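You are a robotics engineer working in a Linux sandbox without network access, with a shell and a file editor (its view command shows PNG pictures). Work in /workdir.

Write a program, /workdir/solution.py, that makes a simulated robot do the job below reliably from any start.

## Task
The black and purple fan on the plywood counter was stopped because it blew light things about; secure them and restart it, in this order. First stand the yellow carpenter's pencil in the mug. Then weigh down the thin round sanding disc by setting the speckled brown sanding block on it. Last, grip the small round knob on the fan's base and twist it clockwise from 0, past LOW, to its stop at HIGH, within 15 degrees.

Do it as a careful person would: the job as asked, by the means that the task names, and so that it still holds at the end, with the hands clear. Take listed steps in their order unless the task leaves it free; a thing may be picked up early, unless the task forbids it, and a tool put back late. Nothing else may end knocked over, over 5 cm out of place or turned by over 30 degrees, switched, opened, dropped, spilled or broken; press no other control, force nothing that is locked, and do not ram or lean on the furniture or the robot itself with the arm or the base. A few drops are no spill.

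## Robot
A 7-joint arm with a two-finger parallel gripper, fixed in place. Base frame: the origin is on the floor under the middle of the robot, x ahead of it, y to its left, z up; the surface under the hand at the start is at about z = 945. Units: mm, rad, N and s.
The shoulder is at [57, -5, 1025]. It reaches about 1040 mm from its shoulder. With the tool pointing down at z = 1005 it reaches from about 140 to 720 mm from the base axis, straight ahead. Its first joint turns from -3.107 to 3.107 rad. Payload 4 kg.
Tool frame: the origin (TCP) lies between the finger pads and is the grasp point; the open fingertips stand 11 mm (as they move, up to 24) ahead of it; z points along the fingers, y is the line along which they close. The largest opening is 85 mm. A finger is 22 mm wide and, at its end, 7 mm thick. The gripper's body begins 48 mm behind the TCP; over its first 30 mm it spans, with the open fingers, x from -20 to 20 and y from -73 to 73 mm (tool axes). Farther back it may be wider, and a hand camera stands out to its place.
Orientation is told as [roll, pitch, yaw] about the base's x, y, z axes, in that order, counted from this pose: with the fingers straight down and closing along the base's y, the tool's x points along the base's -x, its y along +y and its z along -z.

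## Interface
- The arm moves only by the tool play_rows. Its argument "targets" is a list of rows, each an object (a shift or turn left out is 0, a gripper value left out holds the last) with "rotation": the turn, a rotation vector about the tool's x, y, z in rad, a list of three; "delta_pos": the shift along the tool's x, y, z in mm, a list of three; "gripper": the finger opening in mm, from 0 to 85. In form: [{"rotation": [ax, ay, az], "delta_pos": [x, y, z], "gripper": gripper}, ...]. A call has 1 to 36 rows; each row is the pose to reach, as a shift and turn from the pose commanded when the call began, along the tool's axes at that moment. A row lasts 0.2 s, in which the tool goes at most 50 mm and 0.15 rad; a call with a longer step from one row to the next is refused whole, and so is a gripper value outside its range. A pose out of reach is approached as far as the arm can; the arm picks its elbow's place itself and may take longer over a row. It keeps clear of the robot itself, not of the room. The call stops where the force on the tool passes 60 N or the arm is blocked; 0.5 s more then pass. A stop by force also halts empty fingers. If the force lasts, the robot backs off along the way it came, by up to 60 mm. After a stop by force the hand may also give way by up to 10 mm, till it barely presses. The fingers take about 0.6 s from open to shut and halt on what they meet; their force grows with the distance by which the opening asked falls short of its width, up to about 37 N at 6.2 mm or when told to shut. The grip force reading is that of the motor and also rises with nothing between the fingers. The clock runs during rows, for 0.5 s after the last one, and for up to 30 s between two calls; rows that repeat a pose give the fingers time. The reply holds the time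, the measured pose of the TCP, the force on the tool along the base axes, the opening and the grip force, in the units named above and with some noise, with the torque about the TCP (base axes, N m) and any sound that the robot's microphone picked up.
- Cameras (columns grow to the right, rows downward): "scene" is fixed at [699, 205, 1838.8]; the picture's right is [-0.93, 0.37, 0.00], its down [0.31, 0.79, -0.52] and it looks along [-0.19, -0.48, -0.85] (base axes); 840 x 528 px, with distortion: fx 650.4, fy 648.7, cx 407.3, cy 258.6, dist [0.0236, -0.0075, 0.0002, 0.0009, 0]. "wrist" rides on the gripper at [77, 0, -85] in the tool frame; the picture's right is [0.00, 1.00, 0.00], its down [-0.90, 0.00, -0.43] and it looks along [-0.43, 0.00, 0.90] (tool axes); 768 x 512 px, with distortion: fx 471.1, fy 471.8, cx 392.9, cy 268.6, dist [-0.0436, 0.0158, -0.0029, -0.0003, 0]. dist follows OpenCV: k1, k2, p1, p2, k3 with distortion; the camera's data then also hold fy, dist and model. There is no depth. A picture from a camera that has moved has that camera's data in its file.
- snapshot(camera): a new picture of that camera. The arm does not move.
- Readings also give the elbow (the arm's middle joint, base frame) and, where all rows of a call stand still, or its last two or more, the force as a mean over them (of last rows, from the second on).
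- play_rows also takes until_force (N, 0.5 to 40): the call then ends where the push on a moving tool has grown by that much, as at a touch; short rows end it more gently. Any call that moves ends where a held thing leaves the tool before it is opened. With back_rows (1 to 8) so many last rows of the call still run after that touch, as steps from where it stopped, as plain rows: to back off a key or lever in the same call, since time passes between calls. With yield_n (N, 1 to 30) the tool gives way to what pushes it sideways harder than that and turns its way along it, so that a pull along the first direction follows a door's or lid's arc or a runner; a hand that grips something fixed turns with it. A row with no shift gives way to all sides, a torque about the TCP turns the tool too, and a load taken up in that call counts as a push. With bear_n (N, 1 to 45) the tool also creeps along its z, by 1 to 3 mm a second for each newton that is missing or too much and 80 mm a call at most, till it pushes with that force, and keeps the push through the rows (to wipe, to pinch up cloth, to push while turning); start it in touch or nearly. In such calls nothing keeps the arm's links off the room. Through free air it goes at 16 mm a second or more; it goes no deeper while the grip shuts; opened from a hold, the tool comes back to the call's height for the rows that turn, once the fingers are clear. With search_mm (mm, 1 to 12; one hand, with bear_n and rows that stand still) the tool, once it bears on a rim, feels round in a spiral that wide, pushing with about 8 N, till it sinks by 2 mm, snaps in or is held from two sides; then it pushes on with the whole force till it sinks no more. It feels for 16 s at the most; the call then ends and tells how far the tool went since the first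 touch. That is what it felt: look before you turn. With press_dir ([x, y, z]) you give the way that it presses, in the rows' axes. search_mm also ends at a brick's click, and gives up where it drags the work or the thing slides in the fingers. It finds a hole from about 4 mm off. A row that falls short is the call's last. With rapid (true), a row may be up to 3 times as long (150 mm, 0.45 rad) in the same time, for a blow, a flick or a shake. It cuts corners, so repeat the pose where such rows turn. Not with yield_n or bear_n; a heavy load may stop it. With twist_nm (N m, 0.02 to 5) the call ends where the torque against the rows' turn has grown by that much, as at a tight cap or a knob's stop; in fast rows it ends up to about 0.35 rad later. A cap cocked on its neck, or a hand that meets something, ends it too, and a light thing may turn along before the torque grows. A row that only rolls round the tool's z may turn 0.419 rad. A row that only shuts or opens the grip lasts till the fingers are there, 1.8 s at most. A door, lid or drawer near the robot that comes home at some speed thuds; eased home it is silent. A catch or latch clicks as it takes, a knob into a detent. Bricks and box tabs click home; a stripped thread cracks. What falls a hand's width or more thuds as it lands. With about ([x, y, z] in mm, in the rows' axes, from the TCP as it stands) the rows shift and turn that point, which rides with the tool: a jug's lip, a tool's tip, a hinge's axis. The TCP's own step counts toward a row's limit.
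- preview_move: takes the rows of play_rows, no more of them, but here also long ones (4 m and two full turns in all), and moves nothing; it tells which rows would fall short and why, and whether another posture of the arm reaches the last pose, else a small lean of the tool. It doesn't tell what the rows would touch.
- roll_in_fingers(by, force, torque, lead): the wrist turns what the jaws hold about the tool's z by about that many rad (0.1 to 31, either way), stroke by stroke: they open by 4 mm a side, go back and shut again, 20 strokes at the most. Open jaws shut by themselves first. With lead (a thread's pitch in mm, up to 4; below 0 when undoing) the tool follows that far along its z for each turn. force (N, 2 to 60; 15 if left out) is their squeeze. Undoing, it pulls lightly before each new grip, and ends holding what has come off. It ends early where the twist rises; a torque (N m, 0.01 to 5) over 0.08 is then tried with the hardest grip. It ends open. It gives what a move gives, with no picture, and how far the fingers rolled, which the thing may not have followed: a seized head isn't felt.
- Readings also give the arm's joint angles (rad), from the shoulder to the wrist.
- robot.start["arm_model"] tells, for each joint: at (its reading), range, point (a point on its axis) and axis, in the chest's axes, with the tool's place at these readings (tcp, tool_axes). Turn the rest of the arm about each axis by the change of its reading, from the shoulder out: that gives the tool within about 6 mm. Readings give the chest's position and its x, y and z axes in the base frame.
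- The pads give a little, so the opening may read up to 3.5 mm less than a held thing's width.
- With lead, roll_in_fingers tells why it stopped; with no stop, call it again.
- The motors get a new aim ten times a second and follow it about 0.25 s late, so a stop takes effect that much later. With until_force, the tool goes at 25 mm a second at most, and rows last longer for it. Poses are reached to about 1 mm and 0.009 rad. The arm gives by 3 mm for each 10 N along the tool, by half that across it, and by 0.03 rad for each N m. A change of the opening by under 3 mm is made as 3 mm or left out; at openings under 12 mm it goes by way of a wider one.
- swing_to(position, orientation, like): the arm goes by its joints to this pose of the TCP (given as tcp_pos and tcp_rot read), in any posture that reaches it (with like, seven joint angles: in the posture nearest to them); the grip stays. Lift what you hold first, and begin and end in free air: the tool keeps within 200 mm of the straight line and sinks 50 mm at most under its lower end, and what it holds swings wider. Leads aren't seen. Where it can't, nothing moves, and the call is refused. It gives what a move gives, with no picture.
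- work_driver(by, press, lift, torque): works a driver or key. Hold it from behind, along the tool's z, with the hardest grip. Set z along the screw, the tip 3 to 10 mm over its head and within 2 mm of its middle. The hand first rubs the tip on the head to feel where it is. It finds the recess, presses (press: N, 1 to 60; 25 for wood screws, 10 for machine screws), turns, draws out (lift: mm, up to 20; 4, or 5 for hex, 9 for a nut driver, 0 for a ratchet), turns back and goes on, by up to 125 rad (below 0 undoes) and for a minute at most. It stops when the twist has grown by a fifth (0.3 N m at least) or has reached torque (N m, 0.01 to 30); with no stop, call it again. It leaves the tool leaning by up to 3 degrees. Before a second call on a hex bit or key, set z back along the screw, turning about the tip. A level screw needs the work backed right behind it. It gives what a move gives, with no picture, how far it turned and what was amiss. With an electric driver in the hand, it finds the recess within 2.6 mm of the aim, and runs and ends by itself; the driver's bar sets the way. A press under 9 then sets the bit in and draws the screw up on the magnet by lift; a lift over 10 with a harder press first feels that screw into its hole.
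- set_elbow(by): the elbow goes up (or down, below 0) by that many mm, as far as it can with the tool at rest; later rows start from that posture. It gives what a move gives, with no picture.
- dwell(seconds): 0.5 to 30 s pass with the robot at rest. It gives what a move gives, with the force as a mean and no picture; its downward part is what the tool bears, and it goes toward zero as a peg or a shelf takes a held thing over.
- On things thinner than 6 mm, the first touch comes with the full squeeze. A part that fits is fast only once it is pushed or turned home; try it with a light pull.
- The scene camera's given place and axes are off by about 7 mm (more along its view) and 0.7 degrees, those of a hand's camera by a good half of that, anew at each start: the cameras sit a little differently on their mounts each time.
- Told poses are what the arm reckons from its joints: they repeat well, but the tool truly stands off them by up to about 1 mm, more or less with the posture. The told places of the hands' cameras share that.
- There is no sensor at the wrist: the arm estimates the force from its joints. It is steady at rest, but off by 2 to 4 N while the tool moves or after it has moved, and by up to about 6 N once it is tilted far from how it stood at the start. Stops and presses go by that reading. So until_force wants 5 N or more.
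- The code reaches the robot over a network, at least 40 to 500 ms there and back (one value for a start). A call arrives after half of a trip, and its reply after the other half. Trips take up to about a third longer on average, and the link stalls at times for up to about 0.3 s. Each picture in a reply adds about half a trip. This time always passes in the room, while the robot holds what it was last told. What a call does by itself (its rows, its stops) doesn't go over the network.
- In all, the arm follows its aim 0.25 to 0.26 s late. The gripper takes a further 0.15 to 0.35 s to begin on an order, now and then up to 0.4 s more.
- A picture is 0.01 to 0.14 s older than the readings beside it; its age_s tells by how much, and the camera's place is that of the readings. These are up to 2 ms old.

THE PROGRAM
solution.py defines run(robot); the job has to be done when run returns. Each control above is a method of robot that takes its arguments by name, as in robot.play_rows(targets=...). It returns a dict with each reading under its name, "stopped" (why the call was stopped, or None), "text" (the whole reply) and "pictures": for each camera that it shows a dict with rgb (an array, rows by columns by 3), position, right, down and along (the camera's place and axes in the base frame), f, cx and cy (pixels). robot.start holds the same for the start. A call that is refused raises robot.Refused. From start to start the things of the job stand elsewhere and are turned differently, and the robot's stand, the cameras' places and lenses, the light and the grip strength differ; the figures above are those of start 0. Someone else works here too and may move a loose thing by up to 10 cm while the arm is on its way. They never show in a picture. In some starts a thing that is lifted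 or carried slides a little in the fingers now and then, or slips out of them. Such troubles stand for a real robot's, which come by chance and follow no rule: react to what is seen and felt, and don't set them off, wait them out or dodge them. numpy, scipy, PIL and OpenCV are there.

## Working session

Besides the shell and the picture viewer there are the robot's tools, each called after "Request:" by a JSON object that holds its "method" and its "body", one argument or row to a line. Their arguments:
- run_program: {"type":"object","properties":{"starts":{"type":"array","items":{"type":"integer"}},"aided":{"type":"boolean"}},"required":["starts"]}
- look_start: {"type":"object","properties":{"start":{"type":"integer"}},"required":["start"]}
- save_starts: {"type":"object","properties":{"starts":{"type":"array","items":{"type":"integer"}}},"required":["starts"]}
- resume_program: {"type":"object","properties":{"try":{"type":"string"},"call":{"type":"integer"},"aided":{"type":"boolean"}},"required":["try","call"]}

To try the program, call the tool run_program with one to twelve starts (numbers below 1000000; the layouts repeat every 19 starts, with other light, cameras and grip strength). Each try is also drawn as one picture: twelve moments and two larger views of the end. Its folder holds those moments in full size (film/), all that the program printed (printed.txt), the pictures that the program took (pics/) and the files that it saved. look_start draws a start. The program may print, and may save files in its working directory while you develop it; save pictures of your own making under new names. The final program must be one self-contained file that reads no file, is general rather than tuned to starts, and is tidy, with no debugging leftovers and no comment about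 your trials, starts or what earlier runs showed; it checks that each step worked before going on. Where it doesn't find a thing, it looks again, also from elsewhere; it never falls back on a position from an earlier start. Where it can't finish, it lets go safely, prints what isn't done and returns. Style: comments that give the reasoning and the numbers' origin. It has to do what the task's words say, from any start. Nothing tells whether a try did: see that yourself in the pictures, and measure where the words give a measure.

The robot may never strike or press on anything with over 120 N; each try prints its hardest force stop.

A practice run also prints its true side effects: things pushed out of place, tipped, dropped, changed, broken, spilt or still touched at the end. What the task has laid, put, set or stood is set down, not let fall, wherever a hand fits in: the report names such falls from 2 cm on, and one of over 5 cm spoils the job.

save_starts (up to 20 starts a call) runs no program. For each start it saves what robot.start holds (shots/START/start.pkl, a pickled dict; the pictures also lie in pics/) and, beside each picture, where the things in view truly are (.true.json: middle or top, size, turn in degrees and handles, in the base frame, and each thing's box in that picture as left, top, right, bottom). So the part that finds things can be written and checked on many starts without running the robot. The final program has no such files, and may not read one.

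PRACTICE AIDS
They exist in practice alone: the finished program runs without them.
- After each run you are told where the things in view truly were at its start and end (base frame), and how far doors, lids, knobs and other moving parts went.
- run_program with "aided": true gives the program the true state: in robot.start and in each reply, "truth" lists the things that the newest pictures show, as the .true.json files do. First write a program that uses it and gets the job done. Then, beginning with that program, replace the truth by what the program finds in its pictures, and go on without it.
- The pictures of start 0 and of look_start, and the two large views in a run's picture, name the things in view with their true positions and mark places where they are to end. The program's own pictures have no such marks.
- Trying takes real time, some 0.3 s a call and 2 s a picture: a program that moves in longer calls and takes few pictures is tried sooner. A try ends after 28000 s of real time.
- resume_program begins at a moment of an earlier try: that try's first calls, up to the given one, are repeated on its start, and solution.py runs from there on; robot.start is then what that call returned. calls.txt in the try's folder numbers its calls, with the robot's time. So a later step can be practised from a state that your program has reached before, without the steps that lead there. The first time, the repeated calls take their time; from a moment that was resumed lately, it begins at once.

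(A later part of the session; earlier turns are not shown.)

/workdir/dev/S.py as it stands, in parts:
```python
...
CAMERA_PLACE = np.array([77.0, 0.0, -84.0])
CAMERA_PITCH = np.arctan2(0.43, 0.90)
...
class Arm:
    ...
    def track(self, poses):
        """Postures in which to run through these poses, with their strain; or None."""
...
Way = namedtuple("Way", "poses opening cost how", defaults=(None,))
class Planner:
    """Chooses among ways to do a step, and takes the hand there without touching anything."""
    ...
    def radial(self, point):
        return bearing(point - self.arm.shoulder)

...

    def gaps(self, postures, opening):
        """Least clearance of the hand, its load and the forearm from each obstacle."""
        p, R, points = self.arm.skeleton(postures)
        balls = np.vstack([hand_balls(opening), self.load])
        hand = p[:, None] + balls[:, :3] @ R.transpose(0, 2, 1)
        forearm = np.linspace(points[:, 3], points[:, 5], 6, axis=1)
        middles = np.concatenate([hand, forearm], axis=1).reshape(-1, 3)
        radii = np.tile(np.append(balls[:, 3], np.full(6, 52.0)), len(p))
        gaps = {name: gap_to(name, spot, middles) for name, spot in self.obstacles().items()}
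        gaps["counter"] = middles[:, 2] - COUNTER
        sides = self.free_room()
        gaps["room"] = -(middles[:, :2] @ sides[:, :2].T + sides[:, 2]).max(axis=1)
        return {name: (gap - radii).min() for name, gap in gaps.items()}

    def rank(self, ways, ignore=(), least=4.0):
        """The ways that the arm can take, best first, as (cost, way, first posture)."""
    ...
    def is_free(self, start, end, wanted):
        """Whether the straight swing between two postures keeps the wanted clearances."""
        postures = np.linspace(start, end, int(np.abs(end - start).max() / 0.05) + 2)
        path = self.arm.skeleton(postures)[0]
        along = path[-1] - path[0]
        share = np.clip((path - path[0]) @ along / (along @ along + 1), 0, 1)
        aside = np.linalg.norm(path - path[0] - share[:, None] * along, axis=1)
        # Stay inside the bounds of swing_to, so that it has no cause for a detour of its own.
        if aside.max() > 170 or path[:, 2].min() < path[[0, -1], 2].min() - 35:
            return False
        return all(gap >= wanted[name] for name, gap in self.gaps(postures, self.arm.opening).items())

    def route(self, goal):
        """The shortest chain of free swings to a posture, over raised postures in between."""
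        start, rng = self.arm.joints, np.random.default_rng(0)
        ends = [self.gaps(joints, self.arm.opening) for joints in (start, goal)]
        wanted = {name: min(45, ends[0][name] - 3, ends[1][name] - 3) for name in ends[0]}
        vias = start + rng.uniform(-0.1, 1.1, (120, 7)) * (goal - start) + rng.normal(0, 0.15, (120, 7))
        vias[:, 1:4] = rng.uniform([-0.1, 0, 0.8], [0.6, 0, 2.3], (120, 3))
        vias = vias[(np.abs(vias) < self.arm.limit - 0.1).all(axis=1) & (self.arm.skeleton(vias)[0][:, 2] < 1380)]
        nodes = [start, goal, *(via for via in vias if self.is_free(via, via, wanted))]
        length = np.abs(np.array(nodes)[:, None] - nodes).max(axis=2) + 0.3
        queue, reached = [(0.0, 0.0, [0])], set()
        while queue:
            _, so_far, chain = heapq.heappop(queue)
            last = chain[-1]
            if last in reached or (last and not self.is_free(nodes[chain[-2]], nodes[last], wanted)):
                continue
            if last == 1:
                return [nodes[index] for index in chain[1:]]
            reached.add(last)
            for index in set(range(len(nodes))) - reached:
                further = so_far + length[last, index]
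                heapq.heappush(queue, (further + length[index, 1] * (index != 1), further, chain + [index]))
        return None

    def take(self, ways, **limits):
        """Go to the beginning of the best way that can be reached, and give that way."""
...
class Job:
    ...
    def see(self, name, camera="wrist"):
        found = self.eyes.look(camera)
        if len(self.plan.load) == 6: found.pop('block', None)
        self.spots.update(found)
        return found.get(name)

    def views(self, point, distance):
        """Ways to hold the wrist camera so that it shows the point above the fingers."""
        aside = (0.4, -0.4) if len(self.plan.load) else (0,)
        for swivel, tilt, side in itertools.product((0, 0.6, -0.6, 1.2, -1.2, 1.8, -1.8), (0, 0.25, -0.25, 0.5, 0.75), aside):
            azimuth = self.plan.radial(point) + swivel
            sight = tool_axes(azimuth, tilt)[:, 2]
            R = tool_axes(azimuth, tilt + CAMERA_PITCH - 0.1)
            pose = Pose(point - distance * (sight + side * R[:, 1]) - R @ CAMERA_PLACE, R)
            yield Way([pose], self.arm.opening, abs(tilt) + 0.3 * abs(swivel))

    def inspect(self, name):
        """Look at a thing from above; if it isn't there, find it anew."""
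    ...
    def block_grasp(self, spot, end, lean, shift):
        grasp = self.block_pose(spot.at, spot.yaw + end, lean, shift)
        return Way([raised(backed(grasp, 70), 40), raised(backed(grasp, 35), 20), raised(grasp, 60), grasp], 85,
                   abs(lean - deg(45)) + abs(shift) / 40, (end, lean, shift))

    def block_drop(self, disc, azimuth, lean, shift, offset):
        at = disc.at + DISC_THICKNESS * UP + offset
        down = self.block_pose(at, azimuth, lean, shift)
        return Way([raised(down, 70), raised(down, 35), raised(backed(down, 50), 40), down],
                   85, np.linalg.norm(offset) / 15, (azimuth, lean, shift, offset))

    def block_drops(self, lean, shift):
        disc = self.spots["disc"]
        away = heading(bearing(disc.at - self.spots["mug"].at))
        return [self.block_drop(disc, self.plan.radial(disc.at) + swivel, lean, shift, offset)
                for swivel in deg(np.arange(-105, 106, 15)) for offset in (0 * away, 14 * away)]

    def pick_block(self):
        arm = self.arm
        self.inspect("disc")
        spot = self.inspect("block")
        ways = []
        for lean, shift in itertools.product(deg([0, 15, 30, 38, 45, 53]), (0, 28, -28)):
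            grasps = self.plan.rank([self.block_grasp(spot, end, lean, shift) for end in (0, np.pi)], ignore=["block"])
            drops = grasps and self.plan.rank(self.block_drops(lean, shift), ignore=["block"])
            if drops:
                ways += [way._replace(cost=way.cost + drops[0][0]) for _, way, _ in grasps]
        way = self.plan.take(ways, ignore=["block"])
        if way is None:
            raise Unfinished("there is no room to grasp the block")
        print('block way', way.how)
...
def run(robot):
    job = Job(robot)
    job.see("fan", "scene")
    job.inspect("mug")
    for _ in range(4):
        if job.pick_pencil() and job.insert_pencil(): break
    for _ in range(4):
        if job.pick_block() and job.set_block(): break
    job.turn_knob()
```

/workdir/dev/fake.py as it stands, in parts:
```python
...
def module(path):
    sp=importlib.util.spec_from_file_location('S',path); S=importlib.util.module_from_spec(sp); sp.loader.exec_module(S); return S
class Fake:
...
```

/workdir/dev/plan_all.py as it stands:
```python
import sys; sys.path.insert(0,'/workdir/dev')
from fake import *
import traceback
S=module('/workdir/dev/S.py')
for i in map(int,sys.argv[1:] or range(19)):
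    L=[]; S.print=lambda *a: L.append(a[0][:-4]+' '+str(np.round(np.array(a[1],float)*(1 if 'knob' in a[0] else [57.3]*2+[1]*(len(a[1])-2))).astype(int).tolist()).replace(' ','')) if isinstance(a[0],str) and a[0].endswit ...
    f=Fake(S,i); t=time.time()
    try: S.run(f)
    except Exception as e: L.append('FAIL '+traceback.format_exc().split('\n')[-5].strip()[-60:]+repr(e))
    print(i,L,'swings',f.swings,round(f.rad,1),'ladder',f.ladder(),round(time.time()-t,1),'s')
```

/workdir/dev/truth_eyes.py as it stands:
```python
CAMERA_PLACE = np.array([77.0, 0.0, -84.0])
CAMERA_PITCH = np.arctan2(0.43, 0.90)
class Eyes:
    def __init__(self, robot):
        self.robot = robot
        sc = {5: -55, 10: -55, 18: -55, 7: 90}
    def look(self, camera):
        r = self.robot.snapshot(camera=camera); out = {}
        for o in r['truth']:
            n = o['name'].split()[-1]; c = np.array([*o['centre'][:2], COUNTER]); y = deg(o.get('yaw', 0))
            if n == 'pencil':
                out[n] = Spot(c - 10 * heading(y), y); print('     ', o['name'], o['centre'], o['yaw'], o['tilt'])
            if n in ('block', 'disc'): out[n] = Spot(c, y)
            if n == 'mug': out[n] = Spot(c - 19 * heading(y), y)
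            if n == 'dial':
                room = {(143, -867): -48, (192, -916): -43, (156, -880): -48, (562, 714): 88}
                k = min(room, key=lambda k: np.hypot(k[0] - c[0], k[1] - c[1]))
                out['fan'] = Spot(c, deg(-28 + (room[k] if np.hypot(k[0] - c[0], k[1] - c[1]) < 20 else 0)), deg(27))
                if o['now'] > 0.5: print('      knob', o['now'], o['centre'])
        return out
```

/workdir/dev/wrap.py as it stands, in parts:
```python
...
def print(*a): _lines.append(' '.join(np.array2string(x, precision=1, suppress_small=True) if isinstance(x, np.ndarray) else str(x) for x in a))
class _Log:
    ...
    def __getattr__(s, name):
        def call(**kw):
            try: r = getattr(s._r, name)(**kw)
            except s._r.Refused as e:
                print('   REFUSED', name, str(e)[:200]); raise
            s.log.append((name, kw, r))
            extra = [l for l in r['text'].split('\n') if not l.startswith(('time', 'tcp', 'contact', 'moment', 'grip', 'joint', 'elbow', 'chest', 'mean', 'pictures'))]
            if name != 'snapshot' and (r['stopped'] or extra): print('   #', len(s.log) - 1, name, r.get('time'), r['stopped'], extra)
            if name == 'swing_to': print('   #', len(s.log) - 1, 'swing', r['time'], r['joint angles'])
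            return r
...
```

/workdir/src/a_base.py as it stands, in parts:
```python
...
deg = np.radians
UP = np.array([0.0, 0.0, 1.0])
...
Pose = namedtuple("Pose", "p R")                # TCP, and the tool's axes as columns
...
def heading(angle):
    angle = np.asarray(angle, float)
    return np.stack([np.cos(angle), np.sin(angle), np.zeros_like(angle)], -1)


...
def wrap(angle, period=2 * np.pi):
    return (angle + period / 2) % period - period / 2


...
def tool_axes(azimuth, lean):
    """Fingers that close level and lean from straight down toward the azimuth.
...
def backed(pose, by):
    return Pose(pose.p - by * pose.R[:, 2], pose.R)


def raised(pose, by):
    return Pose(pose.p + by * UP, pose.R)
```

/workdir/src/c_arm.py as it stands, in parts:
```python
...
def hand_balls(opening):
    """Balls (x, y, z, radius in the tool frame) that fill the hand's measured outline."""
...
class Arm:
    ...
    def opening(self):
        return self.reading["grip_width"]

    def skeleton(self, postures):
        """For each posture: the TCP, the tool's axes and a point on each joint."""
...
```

```bash
cd /workdir && python3 - <<'E'
import re
p='src/d_plan.py'; s=open(p).read()
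s=s.replace('''    def gaps(self, postures, opening):
        """Least clearance of the hand, its load and the forearm from each obstacle."""
        p, R, points = self.arm.skeleton(postures)
        balls = np.vstack([hand_balls(opening), self.load])
''','''    def gaps(self, postures, opening=None):
        """Least clearance of the hand and the forearm from each obstacle.

        The hand is taken as it is now, with its load; or empty, at the given opening.
        """
        p, R, points = self.arm.skeleton(postures)
        balls = hand_balls(opening) if opening else np.vstack([hand_balls(self.arm.opening), self.load])
''')
s=s.replace("self.gaps(postures, self.arm.opening)","self.gaps(postures)").replace("self.gaps(joints, self.arm.opening)","self.gaps(joints)")
open(p,'w').write(s)
p='src/e_job.py'; s=open(p).read()
s=s.replace("yield Way([pose], self.arm.opening,","yield Way([pose], None,")
s=s.replace('''        return [self.block_drop(disc, self.plan.radial(disc.at) + swivel, lean, shift, offset)
                for swivel in deg(np.arange(-105, 106, 15)) for offset in (0 * away, 14 * away)]''','''        near = -heading(self.plan.radial(disc.at))
        return [self.block_drop(disc, self.plan.radial(disc.at) + swivel, lean, shift, offset)
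                for swivel in deg(np.arange(-105, 106, 15)) for offset in (0 * away, 14 * away, 14 * near)]''')
s=s.replace("[raised(down, 70), raised(down, 35), raised(backed(down, 50), 40), down]","[raised(down, 50), raised(down, 25), raised(backed(down, 50), 30), down]")
s=s.replace("deg([0, 15, 30, 38, 45, 53]), (0, 28, -28)","deg([0, 15, 25, 32, 38, 45, 53]), (0, 15, 30, -15, -30)")
s=s.replace('''    job.inspect("mug")
    for''','''    fan = job.spots["fan"]
    ways = []
    for sw, tilt, d in itertools.product((0, .4, -.4, .8, -.8), (.7, .9), (380, 450)):
        az = fan.yaw + sw; R = tool_axes(az, tilt + CAMERA_PITCH - 0.1)
        ways.append(Way([Pose(fan.at + 60 * UP - d * tool_axes(az, tilt)[:, 2] - R @ CAMERA_PLACE, R)], None, abs(sw)))
    print('fanview', job.plan.take(ways, least=45) is not None); job.see("fan")
    job.inspect("mug")
    for''')
open(p,'w').write(s)
p='dev/wrap.py'; s=open(p).read()
s=s.replace("str(e)[:200]); raise","str(e)[:200], kw if name == 'swing_to' else ''); raise")
open(p,'w').write(s)
E
cat src/a_base.py dev/truth_eyes.py src/c_arm.py src/d_plan.py src/e_job.py > dev/S.py; time python3 dev/plan_all.py
```

```text
0 ['pencil [0,33,36]', 'drop [240,10]', 'block [180,15,30]', 'FAIL File "/workdir/dev/S.py", line 609, in set_blockAttributeError("\'NoneType\' object has no attribute \'how\'")'] swings 15 13.4 ladder (317, 0) 8.4 s
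1 ['pencil [0,42,36]', 'drop [270,10]', 'block [0,32,0]', 'drop [-31,32,0]', 'knob [21,-21,75]'] swings 18 19.8 ladder (265, 1165) 5.5 s
2 ['pencil [180,42,36]', 'drop [285,10]', 'block [180,32,0]', 'drop [-3,32,0]', 'knob [21,-21,75]'] swings 17 18.9 ladder (234, 1165) 5.2 s
3 ['pencil [180,33,36]', 'drop [270,10]', 'block [0,32,0]', 'drop [-32,32,0]', 'knob [8,-14,75]'] swings 18 22.4 ladder (255, 1382) 4.5 s
4 ['pencil [180,42,36]', 'drop [240,10]', "FAIL ~~~~~~~~~~~~~~^^Unfinished('there is no room to grasp the block')"] swings 12 9.8 ladder (263, 0) 1.8 s
5 ['pencil [180,42,36]', 'drop [210,10]', 'block [0,32,0]', 'drop [-60,32,0]', 'knob [21,-21,75]'] swings 18 16.6 ladder (307, 1174) 3.5 s
6 ['pencil [0,33,36]', 'drop [270,10]', 'block [180,38,0]', 'drop [-21,38,0]', 'knob [16,-16,75]'] swings 17 20.5 ladder (320, 1150) 4.5 s
7 ['pencil [180,50,27]', 'drop [315,10]', 'block [0,32,30]', 'drop [92,32,30]', 'knob [16,-6,75]'] swings 18 14.3 ladder (288, 1222) 3.5 s
8 ['pencil [0,33,36]', 'drop [240,10]', 'block [0,32,0]', 'drop [-21,32,0]', 'knob [8,-14,75]'] swings 17 18.6 ladder (351, 1131) 5.5 s
9 ['pencil [0,25,36]', 'drop [225,10]', 'block [180,15,0]', 'drop [3,15,0]', 'knob [16,-16,75]'] swings 19 15.5 ladder (342, 1360) 4.0 s
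10 ['pencil [180,25,36]', 'drop [210,10]', 'block [0,45,0]', 'drop [-54,45,0]', 'knob [16,-16,75]'] swings 17 17.2 ladder (334, 1150) 2.8 s
11 ['pencil [0,25,36]', 'drop [270,10]', 'block [0,25,0]', 'drop [12,25,0]', 'knob [8,-14,75]'] swings 17 16.7 ladder (216, 1131) 5.6 s
12 ['pencil [180,42,36]', 'drop [255,10]', 'block [180,38,0]', 'drop [3,38,0]', 'knob [21,-21,75]'] swings 17 19.9 ladder (340, 1311) 5.0 s
13 ['pencil [0,42,36]', 'drop [270,10]', 'block [0,32,0]', 'drop [-29,32,0]', 'knob [8,-14,75]'] swings 18 17.5 ladder (287, 1131) 4.2 s
14 ['pencil [0,33,36]', 'drop [225,10]', 'block [0,32,0]', 'drop [-5,32,0]', 'knob [21,-21,75]'] swings 15 13.1 ladder (233, 1165) 3.2 s
15 ['pencil [180,42,36]', 'drop [255,10]', 'block [0,0,0]', 'drop [-12,0,0]', 'knob [16,-16,75]'] swings 21 17.2 ladder (275, 1150) 4.2 s
16 ['pencil [0,25,36]', 'drop [255,10]', 'block [180,32,0]', 'drop [-31,32,0]', 'knob [8,-14,75]'] swings 17 19.7 ladder (296, 1131) 4.5 s
17 ['pencil [180,42,36]', 'drop [255,10]', 'block [180,38,0]', 'drop [-22,38,0]', 'knob [16,-16,75]'] swings 17 19.6 ladder (374, 1150) 4.3 s
18 ['pencil [0,33,36]', 'drop [195,10]', 'block [180,25,0]', 'drop [-74,25,0]', 'knob [21,-21,75]'] swings 17 18.2 ladder (346, 1165) 4.3 s
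real	1m25.469s
user	1m24.940s
sys	0m0.440s
```

```bash
cd /workdir && cat > dev/dbg1.py <<'E'
import sys; sys.path.insert(0,'/workdir/dev')
from fake import *
S=module('/workdir/dev/S.py')
S.print=lambda *a:None
T=S.Planner.take
def take(self,ways,**k):
    ways=list(ways); r=T(self,ways,**k)
    if r is None:
        print('NONE',len(ways),len(self.rank(ways,**k)),self.spots,self.pencil_lean)
        for w in ways:
            t=self.arm.track(w.poses)
            if t: print(np.round(w.how[:3],2),{n:round(g) for n,g in self.gaps(t[0],w.opening).items()})
    return r
S.Planner.take=take
try: S.run(Fake(S,int(sys.argv[1])))
except Exception as e: print(repr(e))
E
python3 dev/dbg1.py 0 | head -60
```

```text
NONE 45 18 {'pencil': Spot(at=array([ 604.18372817, -262.09191005,  945.        ]), yaw=np.float64(-0.19198621771937624), tilt=0.0), 'mug': Spot(at=array([ 625.02774516, -122.23392153,  945.        ]), yaw=np.float64(-1.413716694115407), tilt=0.0), 'disc': Spot(at=array([ 740., -127.,  945.]), yaw=np.float64(-3.141592653589793), tilt=0.0), 'fan': Spot(at=array([ 747., -539.,  945.]), yaw=np.float64(-0.4886921905584123), tilt=np.float64(0.47123889803846897))} 7.330382858376184
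[-1.23  0.26 30.  ] {'fan': 202, 'mug': 5, 'pencil': 24, 'counter': 15, 'room': 136}
[-0.97  0.26 30.  ] {'fan': 197, 'mug': 31, 'pencil': 32, 'counter': 15, 'room': 146}
[-0.97  0.26 30.  ] {'fan': 203, 'mug': 19, 'pencil': 19, 'counter': 15, 'room': 147}
[-0.71  0.26 30.  ] {'fan': 205, 'mug': 31, 'pencil': 30, 'counter': 15, 'room': 160}
[-0.71  0.26 30.  ] {'fan': 211, 'mug': 18, 'pencil': 17, 'counter': 15, 'room': 160}
[-0.45  0.26 30.  ] {'fan': 218, 'mug': 26, 'pencil': 30, 'counter': 15, 'room': 156}
[-0.45  0.26 30.  ] {'fan': 215, 'mug': 39, 'pencil': 42, 'counter': 15, 'room': 143}
[-0.45  0.26 30.  ] {'fan': 223, 'mug': 13, 'pencil': 17, 'counter': 15, 'room': 166}
[-0.18  0.26 30.  ] {'fan': 215, 'mug': 24, 'pencil': 31, 'counter': 15, 'room': 147}
[-0.18  0.26 30.  ] {'fan': 211, 'mug': 38, 'pencil': 43, 'counter': 15, 'room': 134}
[-0.18  0.26 30.  ] {'fan': 222, 'mug': 12, 'pencil': 18, 'counter': 15, 'room': 160}
[ 0.08  0.26 30.  ] {'fan': 216, 'mug': 24, 'pencil': 34, 'counter': 15, 'room': 143}
[ 0.08  0.26 30.  ] {'fan': 212, 'mug': 38, 'pencil': 47, 'counter': 15, 'room': 130}
[ 0.08  0.26 30.  ] {'fan': 222, 'mug': 12, 'pencil': 21, 'counter': 15, 'room': 156}
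[ 0.34  0.26 30.  ] {'fan': 218, 'mug': 26, 'pencil': 39, 'counter': 15, 'room': 143}
[ 0.34  0.26 30.  ] {'fan': 224, 'mug': 12, 'pencil': 26, 'counter': 15, 'room': 155}
[ 0.6   0.26 30.  ] {'fan': 221, 'mug': 30, 'pencil': 24, 'counter': 15, 'room': 143}
[ 0.6   0.26 30.  ] {'fan': 227, 'mug': 17, 'pencil': 11, 'counter': 15, 'room': 151}
[ 0.86  0.26 30.  ] {'fan': 233, 'mug': 23, 'pencil': 2, 'counter': 15, 'room': 148}
AttributeError("'NoneType' object has no attribute 'how'")
```

```bash
cd /workdir && python3 - <<'E'
p='src/d_plan.py'; s=open(p).read()
s=s.replace('''        vias = vias[(np.abs''','''        lifts = np.outer([0.12, 0.25], np.eye(7)[1])                # the shoulder alone lifts the hand
        vias = np.vstack([vias, start - lifts, goal - lifts])
        vias = vias[(np.abs''')
open(p,'w').write(s)
E
cat src/a_base.py dev/truth_eyes.py src/c_arm.py src/d_plan.py src/e_job.py > dev/S.py; python3 dev/plan_all.py 0; cat > dev/dbg2.py <<'E'
import sys; sys.path.insert(0,'/workdir/dev')
from fake import *
import itertools
S=module('/workdir/dev/S.py')
S.print=lambda *a:None
f=Fake(S,4); j=S.Job(f); j.see('fan'); j.plan.pencil_lean=np.radians(60); spot=j.spots['block']
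for lean,shift in itertools.product(np.radians([15,20,25,32,38]),(0,15,30)):
    w=j.block_grasp(spot,np.pi,lean,shift); t=j.arm.track(w.poses)
    d=j.plan.rank(j.block_drops(lean,shift),ignore=['block'])
    print(round(np.degrees(lean)),shift,t and {n:round(g) for n,g in j.plan.gaps(t[0],85).items()},len(d))
E
python3 dev/dbg2.py
```

```text
0 ['pencil [0,33,36]', 'drop [240,10]', 'block [180,15,30]', 'drop [34,15,30]', 'knob [21,-21,75]'] swings 20 17.6 ladder (317, 1165) 7.6 s
15 0 {'fan': 181, 'mug': 6, 'block': 10, 'pencil': 45, 'counter': 13, 'room': 267} 0
15 15 {'fan': 174, 'mug': 18, 'block': 10, 'pencil': 58, 'counter': 13, 'room': 274} 0
15 30 {'fan': 167, 'mug': 31, 'block': 10, 'pencil': 72, 'counter': 13, 'room': 280} 0
20 0 {'fan': 183, 'mug': -2, 'block': 10, 'pencil': 33, 'counter': 13, 'room': 253} 0
20 15 {'fan': 176, 'mug': 9, 'block': 10, 'pencil': 47, 'counter': 13, 'room': 260} 0
20 30 {'fan': 169, 'mug': 23, 'block': 10, 'pencil': 60, 'counter': 13, 'room': 266} 0
25 0 {'fan': 185, 'mug': -11, 'block': 10, 'pencil': 22, 'counter': 13, 'room': 242} 3
25 15 {'fan': 177, 'mug': 1, 'block': 10, 'pencil': 36, 'counter': 13, 'room': 248} 0
25 30 {'fan': 170, 'mug': 14, 'block': 10, 'pencil': 50, 'counter': 13, 'room': 254} 0
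32 0 {'fan': 187, 'mug': -15, 'block': 10, 'pencil': 10, 'counter': 13, 'room': 228} 13
32 15 {'fan': 179, 'mug': -9, 'block': 10, 'pencil': 24, 'counter': 13, 'room': 233} 11
32 30 {'fan': 172, 'mug': 1, 'block': 10, 'pencil': 34, 'counter': 13, 'room': 239} 8
38 0 {'fan': 189, 'mug': -18, 'block': 10, 'pencil': -3, 'counter': 13, 'room': 218} 19
38 15 {'fan': 181, 'mug': -15, 'block': 10, 'pencil': 4, 'counter': 13, 'room': 224} 17
38 30 {'fan': 174, 'mug': -8, 'block': 10, 'pencil': 13, 'counter': 13, 'room': 229} 15
```

```bash
cd /workdir && cat src/a_base.py dev/truth_eyes.py src/c_arm.py src/d_plan.py src/e_job.py dev/wrap.py > solution.py
```

```text
(no output)
```

Request:
{"method": "run_program", "body": {
  "starts": [57,58,59,62,63,64,65,66,67,68,71,72],
  "aided": true
}}

```text
start 57: the program ran to its end; ended at 188 s after 89 calls; force stops 0; side effects: none; picture: runs/011_start57/film.png
truly, at the start (base frame, mm): carpenter pencil middle [614.0, -264.0, 948.0], turned -11.0 degrees; mug middle [628.0, -141.0, 992.0], turned -81.0 degrees; sanding block middle [472.0, -258.0, 960.0], turned 69.0 degrees; spare sanding disc middle [740.0, -127.0, 946.0], turned 180.0 degrees; jobsite fan speed dial middle [747.0, -539.0, 995.0], turned to 0.0 degrees (shut 0.0, open 120.0)
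truly, at the end (base frame, mm): carpenter pencil middle [637.0, -102.0, 1031.0], turned -119.0 degrees; mug middle [628.0, -141.0, 992.0], turned -81.0 degrees; sanding block middle [739.0, -127.0, 962.0], turned -146.0 degrees; spare sanding disc middle [740.0, -127.0, 946.0], turned 180.0 degrees; jobsite fan speed dial middle [746.0, -540.0, 995.0], turned to 118.3 degrees (shut 0.0, open 120.0); jobsite fan rotor middle [797.0, -567.0, 1201.0], turned to 143950.6 degrees (shut 0.0, open 360.0); jobsite fan head middle [804.0, -571.0, 1197.0], turned to 27.2 degrees (shut -20.0, open 60.0); jobsite fan middle [799.0, -568.0, 1083.0], turned -118.0 degrees; battery pack middle [854.0, -593.0, 1005.0], turned -118.0 degrees; jobsite fan battery release catch middle [880.0, -543.0, 1008.0], turned to -0.0 degrees (shut 0.0, open 14.0); rolled drop cloth middle [829.0, -828.0, 942.0], its own corners [[1330.0, -849.0, 944.0], [338.0, -850.0, 934.0], [336.0, -794.0, 923.0], [1321.0, -816.0, 923.0]], 16% lying open
truly, parts that move: jobsite fan speed dial turns from 0 (shut) to 120 (open) degrees: 0 at the start, 0 to 118.3 on the way, 118.3 at the end; jobsite fan rotor turns from 0 (shut) to 360 (open) degrees: 0 at the start, 0 to 143951 on the way, 143951 at the end; jobsite fan head turns from -20 (shut) to 60 (open) degrees: 27 at the start, 27 to 27.2 on the way, 27.2 at the end; jobsite fan battery release catch turns from 0 (shut) to 14 (open) degrees: -0 at the start, -0 to -0 on the way, -0 at the end

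start 58: the program ran to its end; ended at 204 s after 101 calls; force stops 0; side effects: none; picture: runs/011_start58/film.png
truly, at the start (base frame, mm): carpenter pencil middle [441.0, -262.0, 948.0], turned -86.0 degrees; mug middle [520.0, 58.0, 992.0], turned -60.0 degrees; sanding block middle [515.0, -274.0, 960.0], turned -94.0 degrees; spare sanding disc middle [550.0, -139.0, 946.0], turned 177.0 degrees; jobsite fan speed dial middle [601.0, -512.0, 995.0], turned to 0.0 degrees (shut 0.0, open 120.0)
truly, at the end (base frame, mm): carpenter pencil middle [513.0, 98.0, 1031.0], turned -91.0 degrees; mug middle [520.0, 58.0, 992.0], turned -60.0 degrees; sanding block middle [551.0, -139.0, 962.0], turned -31.0 degrees; spare sanding disc middle [550.0, -139.0, 946.0], turned 177.0 degrees; jobsite fan speed dial middle [601.0, -512.0, 995.0], turned to 120.0 degrees (shut 0.0, open 120.0); jobsite fan rotor middle [652.0, -539.0, 1201.0], turned to 193480.0 degrees (shut 0.0, open 360.0); jobsite fan head middle [659.0, -542.0, 1197.0], turned to 27.2 degrees (shut -20.0, open 60.0); jobsite fan middle [654.0, -540.0, 1083.0], turned -118.0 degrees; battery pack middle [708.0, -566.0, 1005.0], turned -118.0 degrees; jobsite fan battery release catch middle [735.0, -516.0, 1008.0], turned to -0.0 degrees (shut 0.0, open 14.0)
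truly, parts that move: jobsite fan speed dial turns from 0 (shut) to 120 (open) degrees: 0 at the start, 0 to 120 on the way, 120 at the end; jobsite fan rotor turns from 0 (shut) to 360 (open) degrees: 0 at the start, 0 to 193480 on the way, 193480 at the end; jobsite fan head turns from -20 (shut) to 60 (open) degrees: 27 at the start, 27 to 27.2 on the way, 27.2 at the end; jobsite fan battery release catch turns from 0 (shut) to 14 (open) degrees: -0 at the start, -0 to -0 on the way, -0 at the end

start 59: the program ran to its end; ended at 182 s after 87 calls; force stops 0; side effects: none; picture: runs/011_start59/film.png
truly, at the start (base frame, mm): carpenter pencil middle [387.0, -260.0, 948.0], turned 110.0 degrees; mug middle [396.0, 113.0, 992.0], turned -151.0 degrees; sanding block middle [640.0, -267.0, 960.0], turned 103.0 degrees; spare sanding disc middle [662.0, -33.0, 946.0], turned 98.0 degrees; jobsite fan speed dial middle [654.0, -512.0, 995.0], turned to 0.0 degrees (shut 0.0, open 120.0)
truly, at the end (base frame, mm): carpenter pencil middle [406.0, 139.0, 1019.0], turned 108.0 degrees; mug middle [396.0, 113.0, 992.0], turned -151.0 degrees; sanding block middle [663.0, -33.0, 962.0], turned 177.0 degrees; spare sanding disc middle [662.0, -33.0, 946.0], turned 98.0 degrees; jobsite fan speed dial middle [654.0, -512.0, 995.0], turned to 119.0 degrees (shut 0.0, open 120.0); jobsite fan rotor middle [705.0, -539.0, 1201.0], turned to 138319.7 degrees (shut 0.0, open 360.0); jobsite fan middle [707.0, -540.0, 1083.0], turned -118.0 degrees; jobsite fan head middle [712.0, -543.0, 1197.0], turned to 27.2 degrees (shut -20.0, open 60.0); battery pack middle [761.0, -566.0, 1005.0], turned -118.0 degrees; jobsite fan battery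 release catch middle [788.0, -516.0, 1008.0], turned to -0.0 degrees (shut 0.0, open 14.0)
truly, parts that move: jobsite fan speed dial turns from 0 (shut) to 120 (open) degrees: 0 at the start, 0 to 119 on the way, 119 at the end; jobsite fan rotor turns from 0 (shut) to 360 (open) degrees: 0 at the start, 0 to 138320 on the way, 138320 at the end; jobsite fan head turns from -20 (shut) to 60 (open) degrees: 27 at the start, 27 to 27.2 on the way, 27.2 at the end; jobsite fan battery release catch turns from 0 (shut) to 14 (open) degrees: -0 at the start, -0 to -0 on the way, -0 at the end

start 62: the program ran to its end; ended at 196 s after 103 calls; force stops 0; side effects: none; picture: runs/011_start62/film.png
truly, at the start (base frame, mm): carpenter pencil middle [177.0, -393.0, 948.0], turned 54.0 degrees; mug middle [376.0, -374.0, 992.0], turned -67.0 degrees; sanding block middle [271.0, -572.0, 960.0], turned -62.0 degrees; spare sanding disc middle [472.0, -706.0, 946.0], turned 65.0 degrees; jobsite fan speed dial middle [143.0, -867.0, 995.0], turned to 0.0 degrees (shut 0.0, open 120.0)
truly, at the end (base frame, mm): carpenter pencil middle [389.0, -345.0, 1023.0], turned 31.0 degrees; mug middle [376.0, -374.0, 992.0], turned -67.0 degrees; sanding block middle [471.0, -707.0, 962.0], turned -75.0 degrees; spare sanding disc middle [472.0, -706.0, 946.0], turned 65.0 degrees; jobsite fan speed dial middle [141.0, -867.0, 995.0], turned to 120.0 degrees (shut 0.0, open 120.0); jobsite fan rotor middle [159.0, -923.0, 1201.0], turned to 136640.3 degrees (shut 0.0, open 360.0); jobsite fan head middle [161.0, -930.0, 1197.0], turned to 27.2 degrees (shut -20.0, open 60.0); jobsite fan middle [159.0, -925.0, 1083.0], turned -163.0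 degrees; battery pack middle [180.0, -981.0, 1005.0], turned -163.0 degrees; jobsite fan battery release catch middle [234.0, -964.0, 1008.0], turned to -0.0 degrees (shut 0.0, open 14.0)
truly, parts that move: jobsite fan speed dial turns from 0 (shut) to 120 (open) degrees: 0 at the start, 0 to 120 on the way, 120 at the end; jobsite fan rotor turns from 0 (shut) to 360 (open) degrees: 0 at the start, 0 to 136640 on the way, 136640 at the end; jobsite fan head turns from -20 (shut) to 60 (open) degrees: 27 at the start, 27 to 27.2 on the way, 27.2 at the end; jobsite fan battery release catch turns from 0 (shut) to 14 (open) degrees: -0 at the start, -0 to -0 on the way, -0 at the end

start 63: the program ran to its end; ended at 214 s after 112 calls; force stops 0; side effects: none; picture: runs/011_start63/film.png
truly, at the start (base frame, mm): carpenter pencil middle [397.0, -191.0, 948.0], turned 19.0 degrees; mug middle [402.0, 63.0, 992.0], turned 101.0 degrees; sanding block middle [579.0, -270.0, 960.0], turned 79.0 degrees; spare sanding disc middle [706.0, -244.0, 946.0], turned 110.0 degrees; jobsite fan speed dial middle [600.0, -512.0, 995.0], turned to 0.0 degrees (shut 0.0, open 120.0)
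truly, at the end (base frame, mm): carpenter pencil middle [406.0, 70.0, 1031.0], turned -92.0 degrees; mug middle [402.0, 63.0, 992.0], turned 101.0 degrees; sanding block middle [708.0, -244.0, 962.0], turned 174.0 degrees; spare sanding disc middle [706.0, -244.0, 946.0], turned 110.0 degrees; jobsite fan speed dial middle [600.0, -512.0, 995.0], turned to 120.0 degrees (shut 0.0, open 120.0); jobsite fan rotor middle [651.0, -539.0, 1201.0], turned to 178873.2 degrees (shut 0.0, open 360.0); jobsite fan head middle [658.0, -543.0, 1197.0], turned to 27.2 degrees (shut -20.0, open 60.0); jobsite fan middle [653.0, -540.0, 1083.0], turned -118.0 degrees; battery pack middle [707.0, -566.0, 1005.0], turned -118.0 degrees; jobsite fan battery release catch middle [734.0, -516.0, 1008.0], turned to -0.0 degrees (shut 0.0, open 14.0)
truly, parts that move: jobsite fan speed dial turns from 0 (shut) to 120 (open) degrees: 0 at the start, 0 to 120 on the way, 120 at the end; jobsite fan rotor turns from 0 (shut) to 360 (open) degrees: 0 at the start, 0 to 178873 on the way, 178873 at the end; jobsite fan head turns from -20 (shut) to 60 (open) degrees: 27 at the start, 27 to 27.2 on the way, 27.2 at the end; jobsite fan battery release catch turns from 0 (shut) to 14 (open) degrees: -0 at the start, -0 to -0 on the way, -0 at the end

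start 64: the program ran to its end; ended at 217 s after 107 calls; force stops 0; side effects: none; picture: runs/011_start64/film.png
truly, at the start (base frame, mm): carpenter pencil middle [370.0, 467.0, 948.0], turned -90.0 degrees; mug middle [303.0, 477.0, 992.0], turned -94.0 degrees; sanding block middle [171.0, 586.0, 960.0], turned 89.0 degrees; spare sanding disc middle [35.0, 781.0, 946.0], turned 42.0 degrees; jobsite fan speed dial middle [562.0, 714.0, 995.0], turned to 0.0 degrees (shut 0.0, open 120.0)
truly, at the end (base frame, mm): carpenter pencil middle [370.0, 484.0, 948.0], turned -78.0 degrees; mug middle [303.0, 477.0, 992.0], turned -94.0 degrees; sanding block middle [35.0, 782.0, 962.0], turned 91.0 degrees; spare sanding disc middle [35.0, 781.0, 946.0], turned 42.0 degrees; jobsite fan speed dial middle [562.0, 714.0, 995.0], turned to 120.0 degrees (shut 0.0, open 120.0); jobsite fan rotor middle [589.0, 765.0, 1201.0], turned to 222860.8 degrees (shut 0.0, open 360.0); jobsite fan head middle [593.0, 772.0, 1197.0], turned to 27.3 degrees (shut -20.0, open 60.0); jobsite fan middle [590.0, 767.0, 1083.0], turned -28.0 degrees; battery pack middle [616.0, 821.0, 1005.0], turned -28.0 degrees; jobsite fan battery release catch middle [566.0, 848.0, 1008.0], turned to -0.0 degrees (shut 0.0, open 14.0)
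truly, parts that move: jobsite fan speed dial turns from 0 (shut) to 120 (open) degrees: 0 at the start, 0 to 120 on the way, 120 at the end; jobsite fan rotor turns from 0 (shut) to 360 (open) degrees: 0 at the start, 0 to 222861 on the way, 222861 at the end; jobsite fan head turns from -20 (shut) to 60 (open) degrees: 27 at the start, 27 to 27.3 on the way, 27.3 at the end; jobsite fan battery release catch turns from 0 (shut) to 14 (open) degrees: -0 at the start, -0 to -0 on the way, -0 at the end

start 65: the program ran to its end; ended at 194 s after 103 calls; force stops 0; side effects: none; picture: runs/011_start65/film.png
truly, at the start (base frame, mm): carpenter pencil middle [326.0, -318.0, 948.0], turned -68.0 degrees; mug middle [392.0, -107.0, 992.0], turned -71.0 degrees; sanding block middle [456.0, -326.0, 960.0], turned 46.0 degrees; spare sanding disc middle [601.0, -208.0, 946.0], turned -175.0 degrees; jobsite fan speed dial middle [555.0, -562.0, 995.0], turned to 0.0 degrees (shut 0.0, open 120.0)
truly, at the end (base frame, mm): carpenter pencil middle [398.0, -70.0, 1031.0], turned -121.0 degrees; mug middle [392.0, -107.0, 992.0], turned -71.0 degrees; sanding block middle [601.0, -207.0, 962.0], turned -21.0 degrees; spare sanding disc middle [601.0, -208.0, 946.0], turned -175.0 degrees; jobsite fan speed dial middle [555.0, -562.0, 995.0], turned to 120.0 degrees (shut 0.0, open 120.0); jobsite fan rotor middle [606.0, -589.0, 1201.0], turned to 192959.9 degrees (shut 0.0, open 360.0); jobsite fan head middle [613.0, -593.0, 1197.0], turned to 27.2 degrees (shut -20.0, open 60.0); jobsite fan middle [608.0, -590.0, 1083.0], turned -118.0 degrees; battery pack middle [662.0, -616.0, 1005.0], turned -118.0 degrees; jobsite fan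 battery release catch middle [689.0, -566.0, 1008.0], turned to -0.0 degrees (shut 0.0, open 14.0)
truly, parts that move: jobsite fan speed dial turns from 0 (shut) to 120 (open) degrees: 0 at the start, 0 to 120 on the way, 120 at the end; jobsite fan rotor turns from 0 (shut) to 360 (open) degrees: 0 at the start, 0 to 192960 on the way, 192960 at the end; jobsite fan head turns from -20 (shut) to 60 (open) degrees: 27 at the start, 27 to 27.2 on the way, 27.2 at the end; jobsite fan battery release catch turns from 0 (shut) to 14 (open) degrees: -0 at the start, -0 to -0 on the way, -0 at the end

start 66: the program ran to its end; ended at 162 s after 82 calls; force stops 0; side effects: none; picture: runs/011_start66/film.png
truly, at the start (base frame, mm): carpenter pencil middle [380.0, -184.0, 948.0], turned -85.0 degrees; mug middle [499.0, -253.0, 992.0], turned 98.0 degrees; sanding block middle [640.0, -307.0, 960.0], turned -152.0 degrees; spare sanding disc middle [719.0, -139.0, 946.0], turned 150.0 degrees; jobsite fan speed dial middle [694.0, -562.0, 995.0], turned to 0.0 degrees (shut 0.0, open 120.0)
truly, at the end (base frame, mm): carpenter pencil middle [521.0, -256.0, 1031.0], turned -136.0 degrees; mug middle [499.0, -253.0, 992.0], turned 99.0 degrees; sanding block middle [719.0, -139.0, 962.0], turned -178.0 degrees; spare sanding disc middle [719.0, -139.0, 946.0], turned 150.0 degrees; jobsite fan speed dial middle [694.0, -562.0, 995.0], turned to 53.3 degrees (shut 0.0, open 120.0); jobsite fan middle [747.0, -590.0, 1083.0], turned -118.0 degrees; battery pack middle [801.0, -616.0, 1005.0], turned -118.0 degrees; jobsite fan battery release catch middle [828.0, -566.0, 1008.0], turned to -0.0 degrees (shut 0.0, open 14.0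); jobsite fan head middle [752.0, -593.0, 1197.0], turned to 27.1 degrees (shut -20.0, open 60.0); jobsite fan rotor middle [745.0, -589.0, 1201.0], turned to 47223.5 degrees (shut 0.0, open 360.0); rolled drop cloth middle [829.0, -877.0, 942.0], its own corners [[1331.0, -898.0, 944.0], [338.0, -900.0, 934.0], [336.0, -844.0, 923.0], [1321.0, -866.0, 923.0]], 16% lying open
truly, parts that move: jobsite fan speed dial turns from 0 (shut) to 120 (open) degrees: 0 at the start, 0 to 53.3 on the way, 53.3 at the end; jobsite fan rotor turns from 0 (shut) to 360 (open) degrees: 0 at the start, 0 to 47223.5 on the way, 47223.5 at the end; jobsite fan head turns from -20 (shut) to 60 (open) degrees: 27 at the start, 27 to 27.1 on the way, 27.1 at the end; jobsite fan battery release catch turns from 0 (shut) to 14 (open) degrees: -0 at the start, -0 to -0 on the way, -0 at the end
CRASH e)(**kw)
             ~~~~~~~~~~~~~~~~~~~^^^^^^
    return self._answer()
           ~~~~~~~~~~~~^^
Refused: row 1 steps farther than a row can; nothing moved

start 67: the program ran to its end; ended at 175 s after 92 calls; force stops 0; side effects: none; picture: runs/011_start67/film.png
truly, at the start (base frame, mm): carpenter pencil middle [210.0, -398.0, 948.0], turned -124.0 degrees; mug middle [322.0, -301.0, 992.0], turned -46.0 degrees; sanding block middle [356.0, -697.0, 960.0], turned -31.0 degrees; spare sanding disc middle [588.0, -721.0, 946.0], turned 104.0 degrees; jobsite fan speed dial middle [192.0, -916.0, 995.0], turned to 0.0 degrees (shut 0.0, open 120.0)
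truly, at the end (base frame, mm): carpenter pencil middle [319.0, -279.0, 1016.0], turned 39.0 degrees; mug middle [322.0, -301.0, 992.0], turned -46.0 degrees; sanding block middle [588.0, -722.0, 962.0], turned -53.0 degrees; spare sanding disc middle [588.0, -721.0, 946.0], turned 104.0 degrees; jobsite fan speed dial middle [192.0, -916.0, 995.0], turned to 119.9 degrees (shut 0.0, open 120.0); jobsite fan rotor middle [209.0, -971.0, 1201.0], turned to 174681.8 degrees (shut 0.0, open 360.0); jobsite fan head middle [211.0, -979.0, 1197.0], turned to 27.2 degrees (shut -20.0, open 60.0); jobsite fan middle [210.0, -973.0, 1083.0], turned -163.0 degrees; battery pack middle [230.0, -1030.0, 1005.0], turned -163.0 degrees; jobsite fan battery release catch middle [284.0, -1013.0, 1008.0], turned to -0.0 degrees (shut 0.0, open 14.0); rolled drop cloth middle [1.0, -1171.0, 942.0], its own corners [[341.0, -1541.0, 944.0], [-362.0, -840.0, 934.0], [-323.0, -799.0, 923.0], [357.0, -1511.0, 923.0]], 16% lying open
truly, parts that move: jobsite fan speed dial turns from 0 (shut) to 120 (open) degrees: 0 at the start, 0 to 120 on the way, 119.9 at the end; jobsite fan rotor turns from 0 (shut) to 360 (open) degrees: 0 at the start, 0 to 174682 on the way, 174682 at the end; jobsite fan head turns from -20 (shut) to 60 (open) degrees: 27 at the start, 27 to 27.2 on the way, 27.2 at the end; jobsite fan battery release catch turns from 0 (shut) to 14 (open) degrees: -0 at the start, -0 to -0 on the way, -0 at the end

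start 68: the program ran to its end; ended at 206 s after 101 calls; force stops 0; side effects: none; picture: runs/011_start68/film.png
truly, at the start (base frame, mm): carpenter pencil middle [392.0, -247.0, 948.0], turned 69.0 degrees; mug middle [432.0, 107.0, 992.0], turned -6.0 degrees; sanding block middle [506.0, -174.0, 960.0], turned 26.0 degrees; spare sanding disc middle [582.0, -26.0, 946.0], turned 173.0 degrees; jobsite fan speed dial middle [620.0, -512.0, 995.0], turned to 0.0 degrees (shut 0.0, open 120.0)
truly, at the end (base frame, mm): carpenter pencil middle [417.0, 133.0, 1031.0], turned -90.0 degrees; mug middle [432.0, 107.0, 992.0], turned -6.0 degrees; sanding block middle [582.0, -26.0, 962.0], turned 12.0 degrees; spare sanding disc middle [582.0, -26.0, 946.0], turned 173.0 degrees; jobsite fan speed dial middle [620.0, -512.0, 995.0], turned to 120.0 degrees (shut 0.0, open 120.0); jobsite fan rotor middle [671.0, -539.0, 1201.0], turned to 198120.3 degrees (shut 0.0, open 360.0); jobsite fan head middle [678.0, -542.0, 1197.0], turned to 27.2 degrees (shut -20.0, open 60.0); jobsite fan middle [673.0, -540.0, 1083.0], turned -118.0 degrees; battery pack middle [727.0, -565.0, 1005.0], turned -118.0 degrees; jobsite fan battery release catch middle [754.0, -516.0, 1008.0], turned to -0.0 degrees (shut 0.0, open 14.0)
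truly, parts that move: jobsite fan speed dial turns from 0 (shut) to 120 (open) degrees: 0 at the start, 0 to 120 on the way, 120 at the end; jobsite fan rotor turns from 0 (shut) to 360 (open) degrees: 0 at the start, 0 to 198120 on the way, 198120 at the end; jobsite fan head turns from -20 (shut) to 60 (open) degrees: 27 at the start, 27 to 27.2 on the way, 27.2 at the end; jobsite fan battery release catch turns from 0 (shut) to 14 (open) degrees: -0 at the start, -0 to -0 on the way, -0 at the end

start 71: the program ran to its end; ended at 53 s after 31 calls; force stops 0; side effects: cpencil is still touched; picture: runs/011_start71/film.png
truly, at the start (base frame, mm): carpenter pencil middle [427.0, -306.0, 948.0], turned -62.0 degrees; mug middle [767.0, 79.0, 992.0], turned 109.0 degrees; sanding block middle [677.0, -150.0, 960.0], turned -8.0 degrees; spare sanding disc middle [864.0, -76.0, 946.0], turned 167.0 degrees; jobsite fan speed dial middle [838.0, -512.0, 995.0], turned to 0.0 degrees (shut 0.0, open 120.0)
truly, at the end (base frame, mm): carpenter pencil middle [733.0, -36.0, 1302.0], turned -52.0 degrees; mug middle [767.0, 79.0, 992.0], turned 109.0 degrees; sanding block middle [677.0, -150.0, 960.0], turned -8.0 degrees; spare sanding disc middle [864.0, -76.0, 946.0], turned 167.0 degrees; jobsite fan speed dial middle [838.0, -512.0, 995.0], turned to 0.0 degrees (shut 0.0, open 120.0)
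truly, parts that move: jobsite fan speed dial turns from 0 (shut) to 120 (open) degrees: 0 at the start, 0 to 0 on the way, 0 at the end; jobsite fan rotor turns from 0 (shut) to 360 (open) degrees: 0 at the start, 0 to 0 on the way, 0 at the end; jobsite fan head turns from -20 (shut) to 60 (open) degrees: 27 at the start, 27 to 27 on the way, 27 at the end
CRASH ution.py", line 682, in run
    if job.pick_pencil() and job.insert_pencil(): break
                             ~~~~~~~~~~~~~~~~~^^
  File "solution.py", line 529, in insert_pencil
    print('drop way', way.how)
                      ^^^^^^^
AttributeError: 'NoneType' object has no attribute 'how'

start 72: the program ran to its end; ended at 208 s after 114 calls; force stops 0; side effects: none; picture: runs/011_start72/film.png
truly, at the start (base frame, mm): carpenter pencil middle [352.0, -306.0, 948.0], turned 59.0 degrees; mug middle [534.0, -119.0, 992.0], turned -78.0 degrees; sanding block middle [519.0, -255.0, 960.0], turned -79.0 degrees; spare sanding disc middle [626.0, 31.0, 946.0], turned 177.0 degrees; jobsite fan speed dial middle [594.0, -512.0, 995.0], turned to 0.0 degrees (shut 0.0, open 120.0)
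truly, at the end (base frame, mm): carpenter pencil middle [541.0, -81.0, 1022.0], turned 61.0 degrees; mug middle [534.0, -119.0, 992.0], turned -78.0 degrees; sanding block middle [626.0, 31.0, 962.0], turned -11.0 degrees; spare sanding disc middle [626.0, 31.0, 946.0], turned 177.0 degrees; jobsite fan speed dial middle [594.0, -512.0, 995.0], turned to 119.2 degrees (shut 0.0, open 120.0); jobsite fan rotor middle [645.0, -539.0, 1201.0], turned to 181637.5 degrees (shut 0.0, open 360.0); jobsite fan head middle [652.0, -543.0, 1197.0], turned to 27.2 degrees (shut -20.0, open 60.0); jobsite fan middle [647.0, -540.0, 1083.0], turned -118.0 degrees; battery pack middle [701.0, -566.0, 1005.0], turned -118.0 degrees; jobsite fan battery release catch middle [728.0, -516.0, 1008.0], turned to -0.0 degrees (shut 0.0, open 14.0)
truly, parts that move: jobsite fan speed dial turns from 0 (shut) to 120 (open) degrees: 0 at the start, 0 to 119.2 on the way, 119.2 at the end; jobsite fan rotor turns from 0 (shut) to 360 (open) degrees: 0 at the start, 0 to 181638 on the way, 181638 at the end; jobsite fan head turns from -20 (shut) to 60 (open) degrees: 27 at the start, 27 to 27.2 on the way, 27.2 at the end; jobsite fan battery release catch turns from 0 (shut) to 14 (open) degrees: -0 at the start, -0 to -0 on the way, -0 at the end
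```

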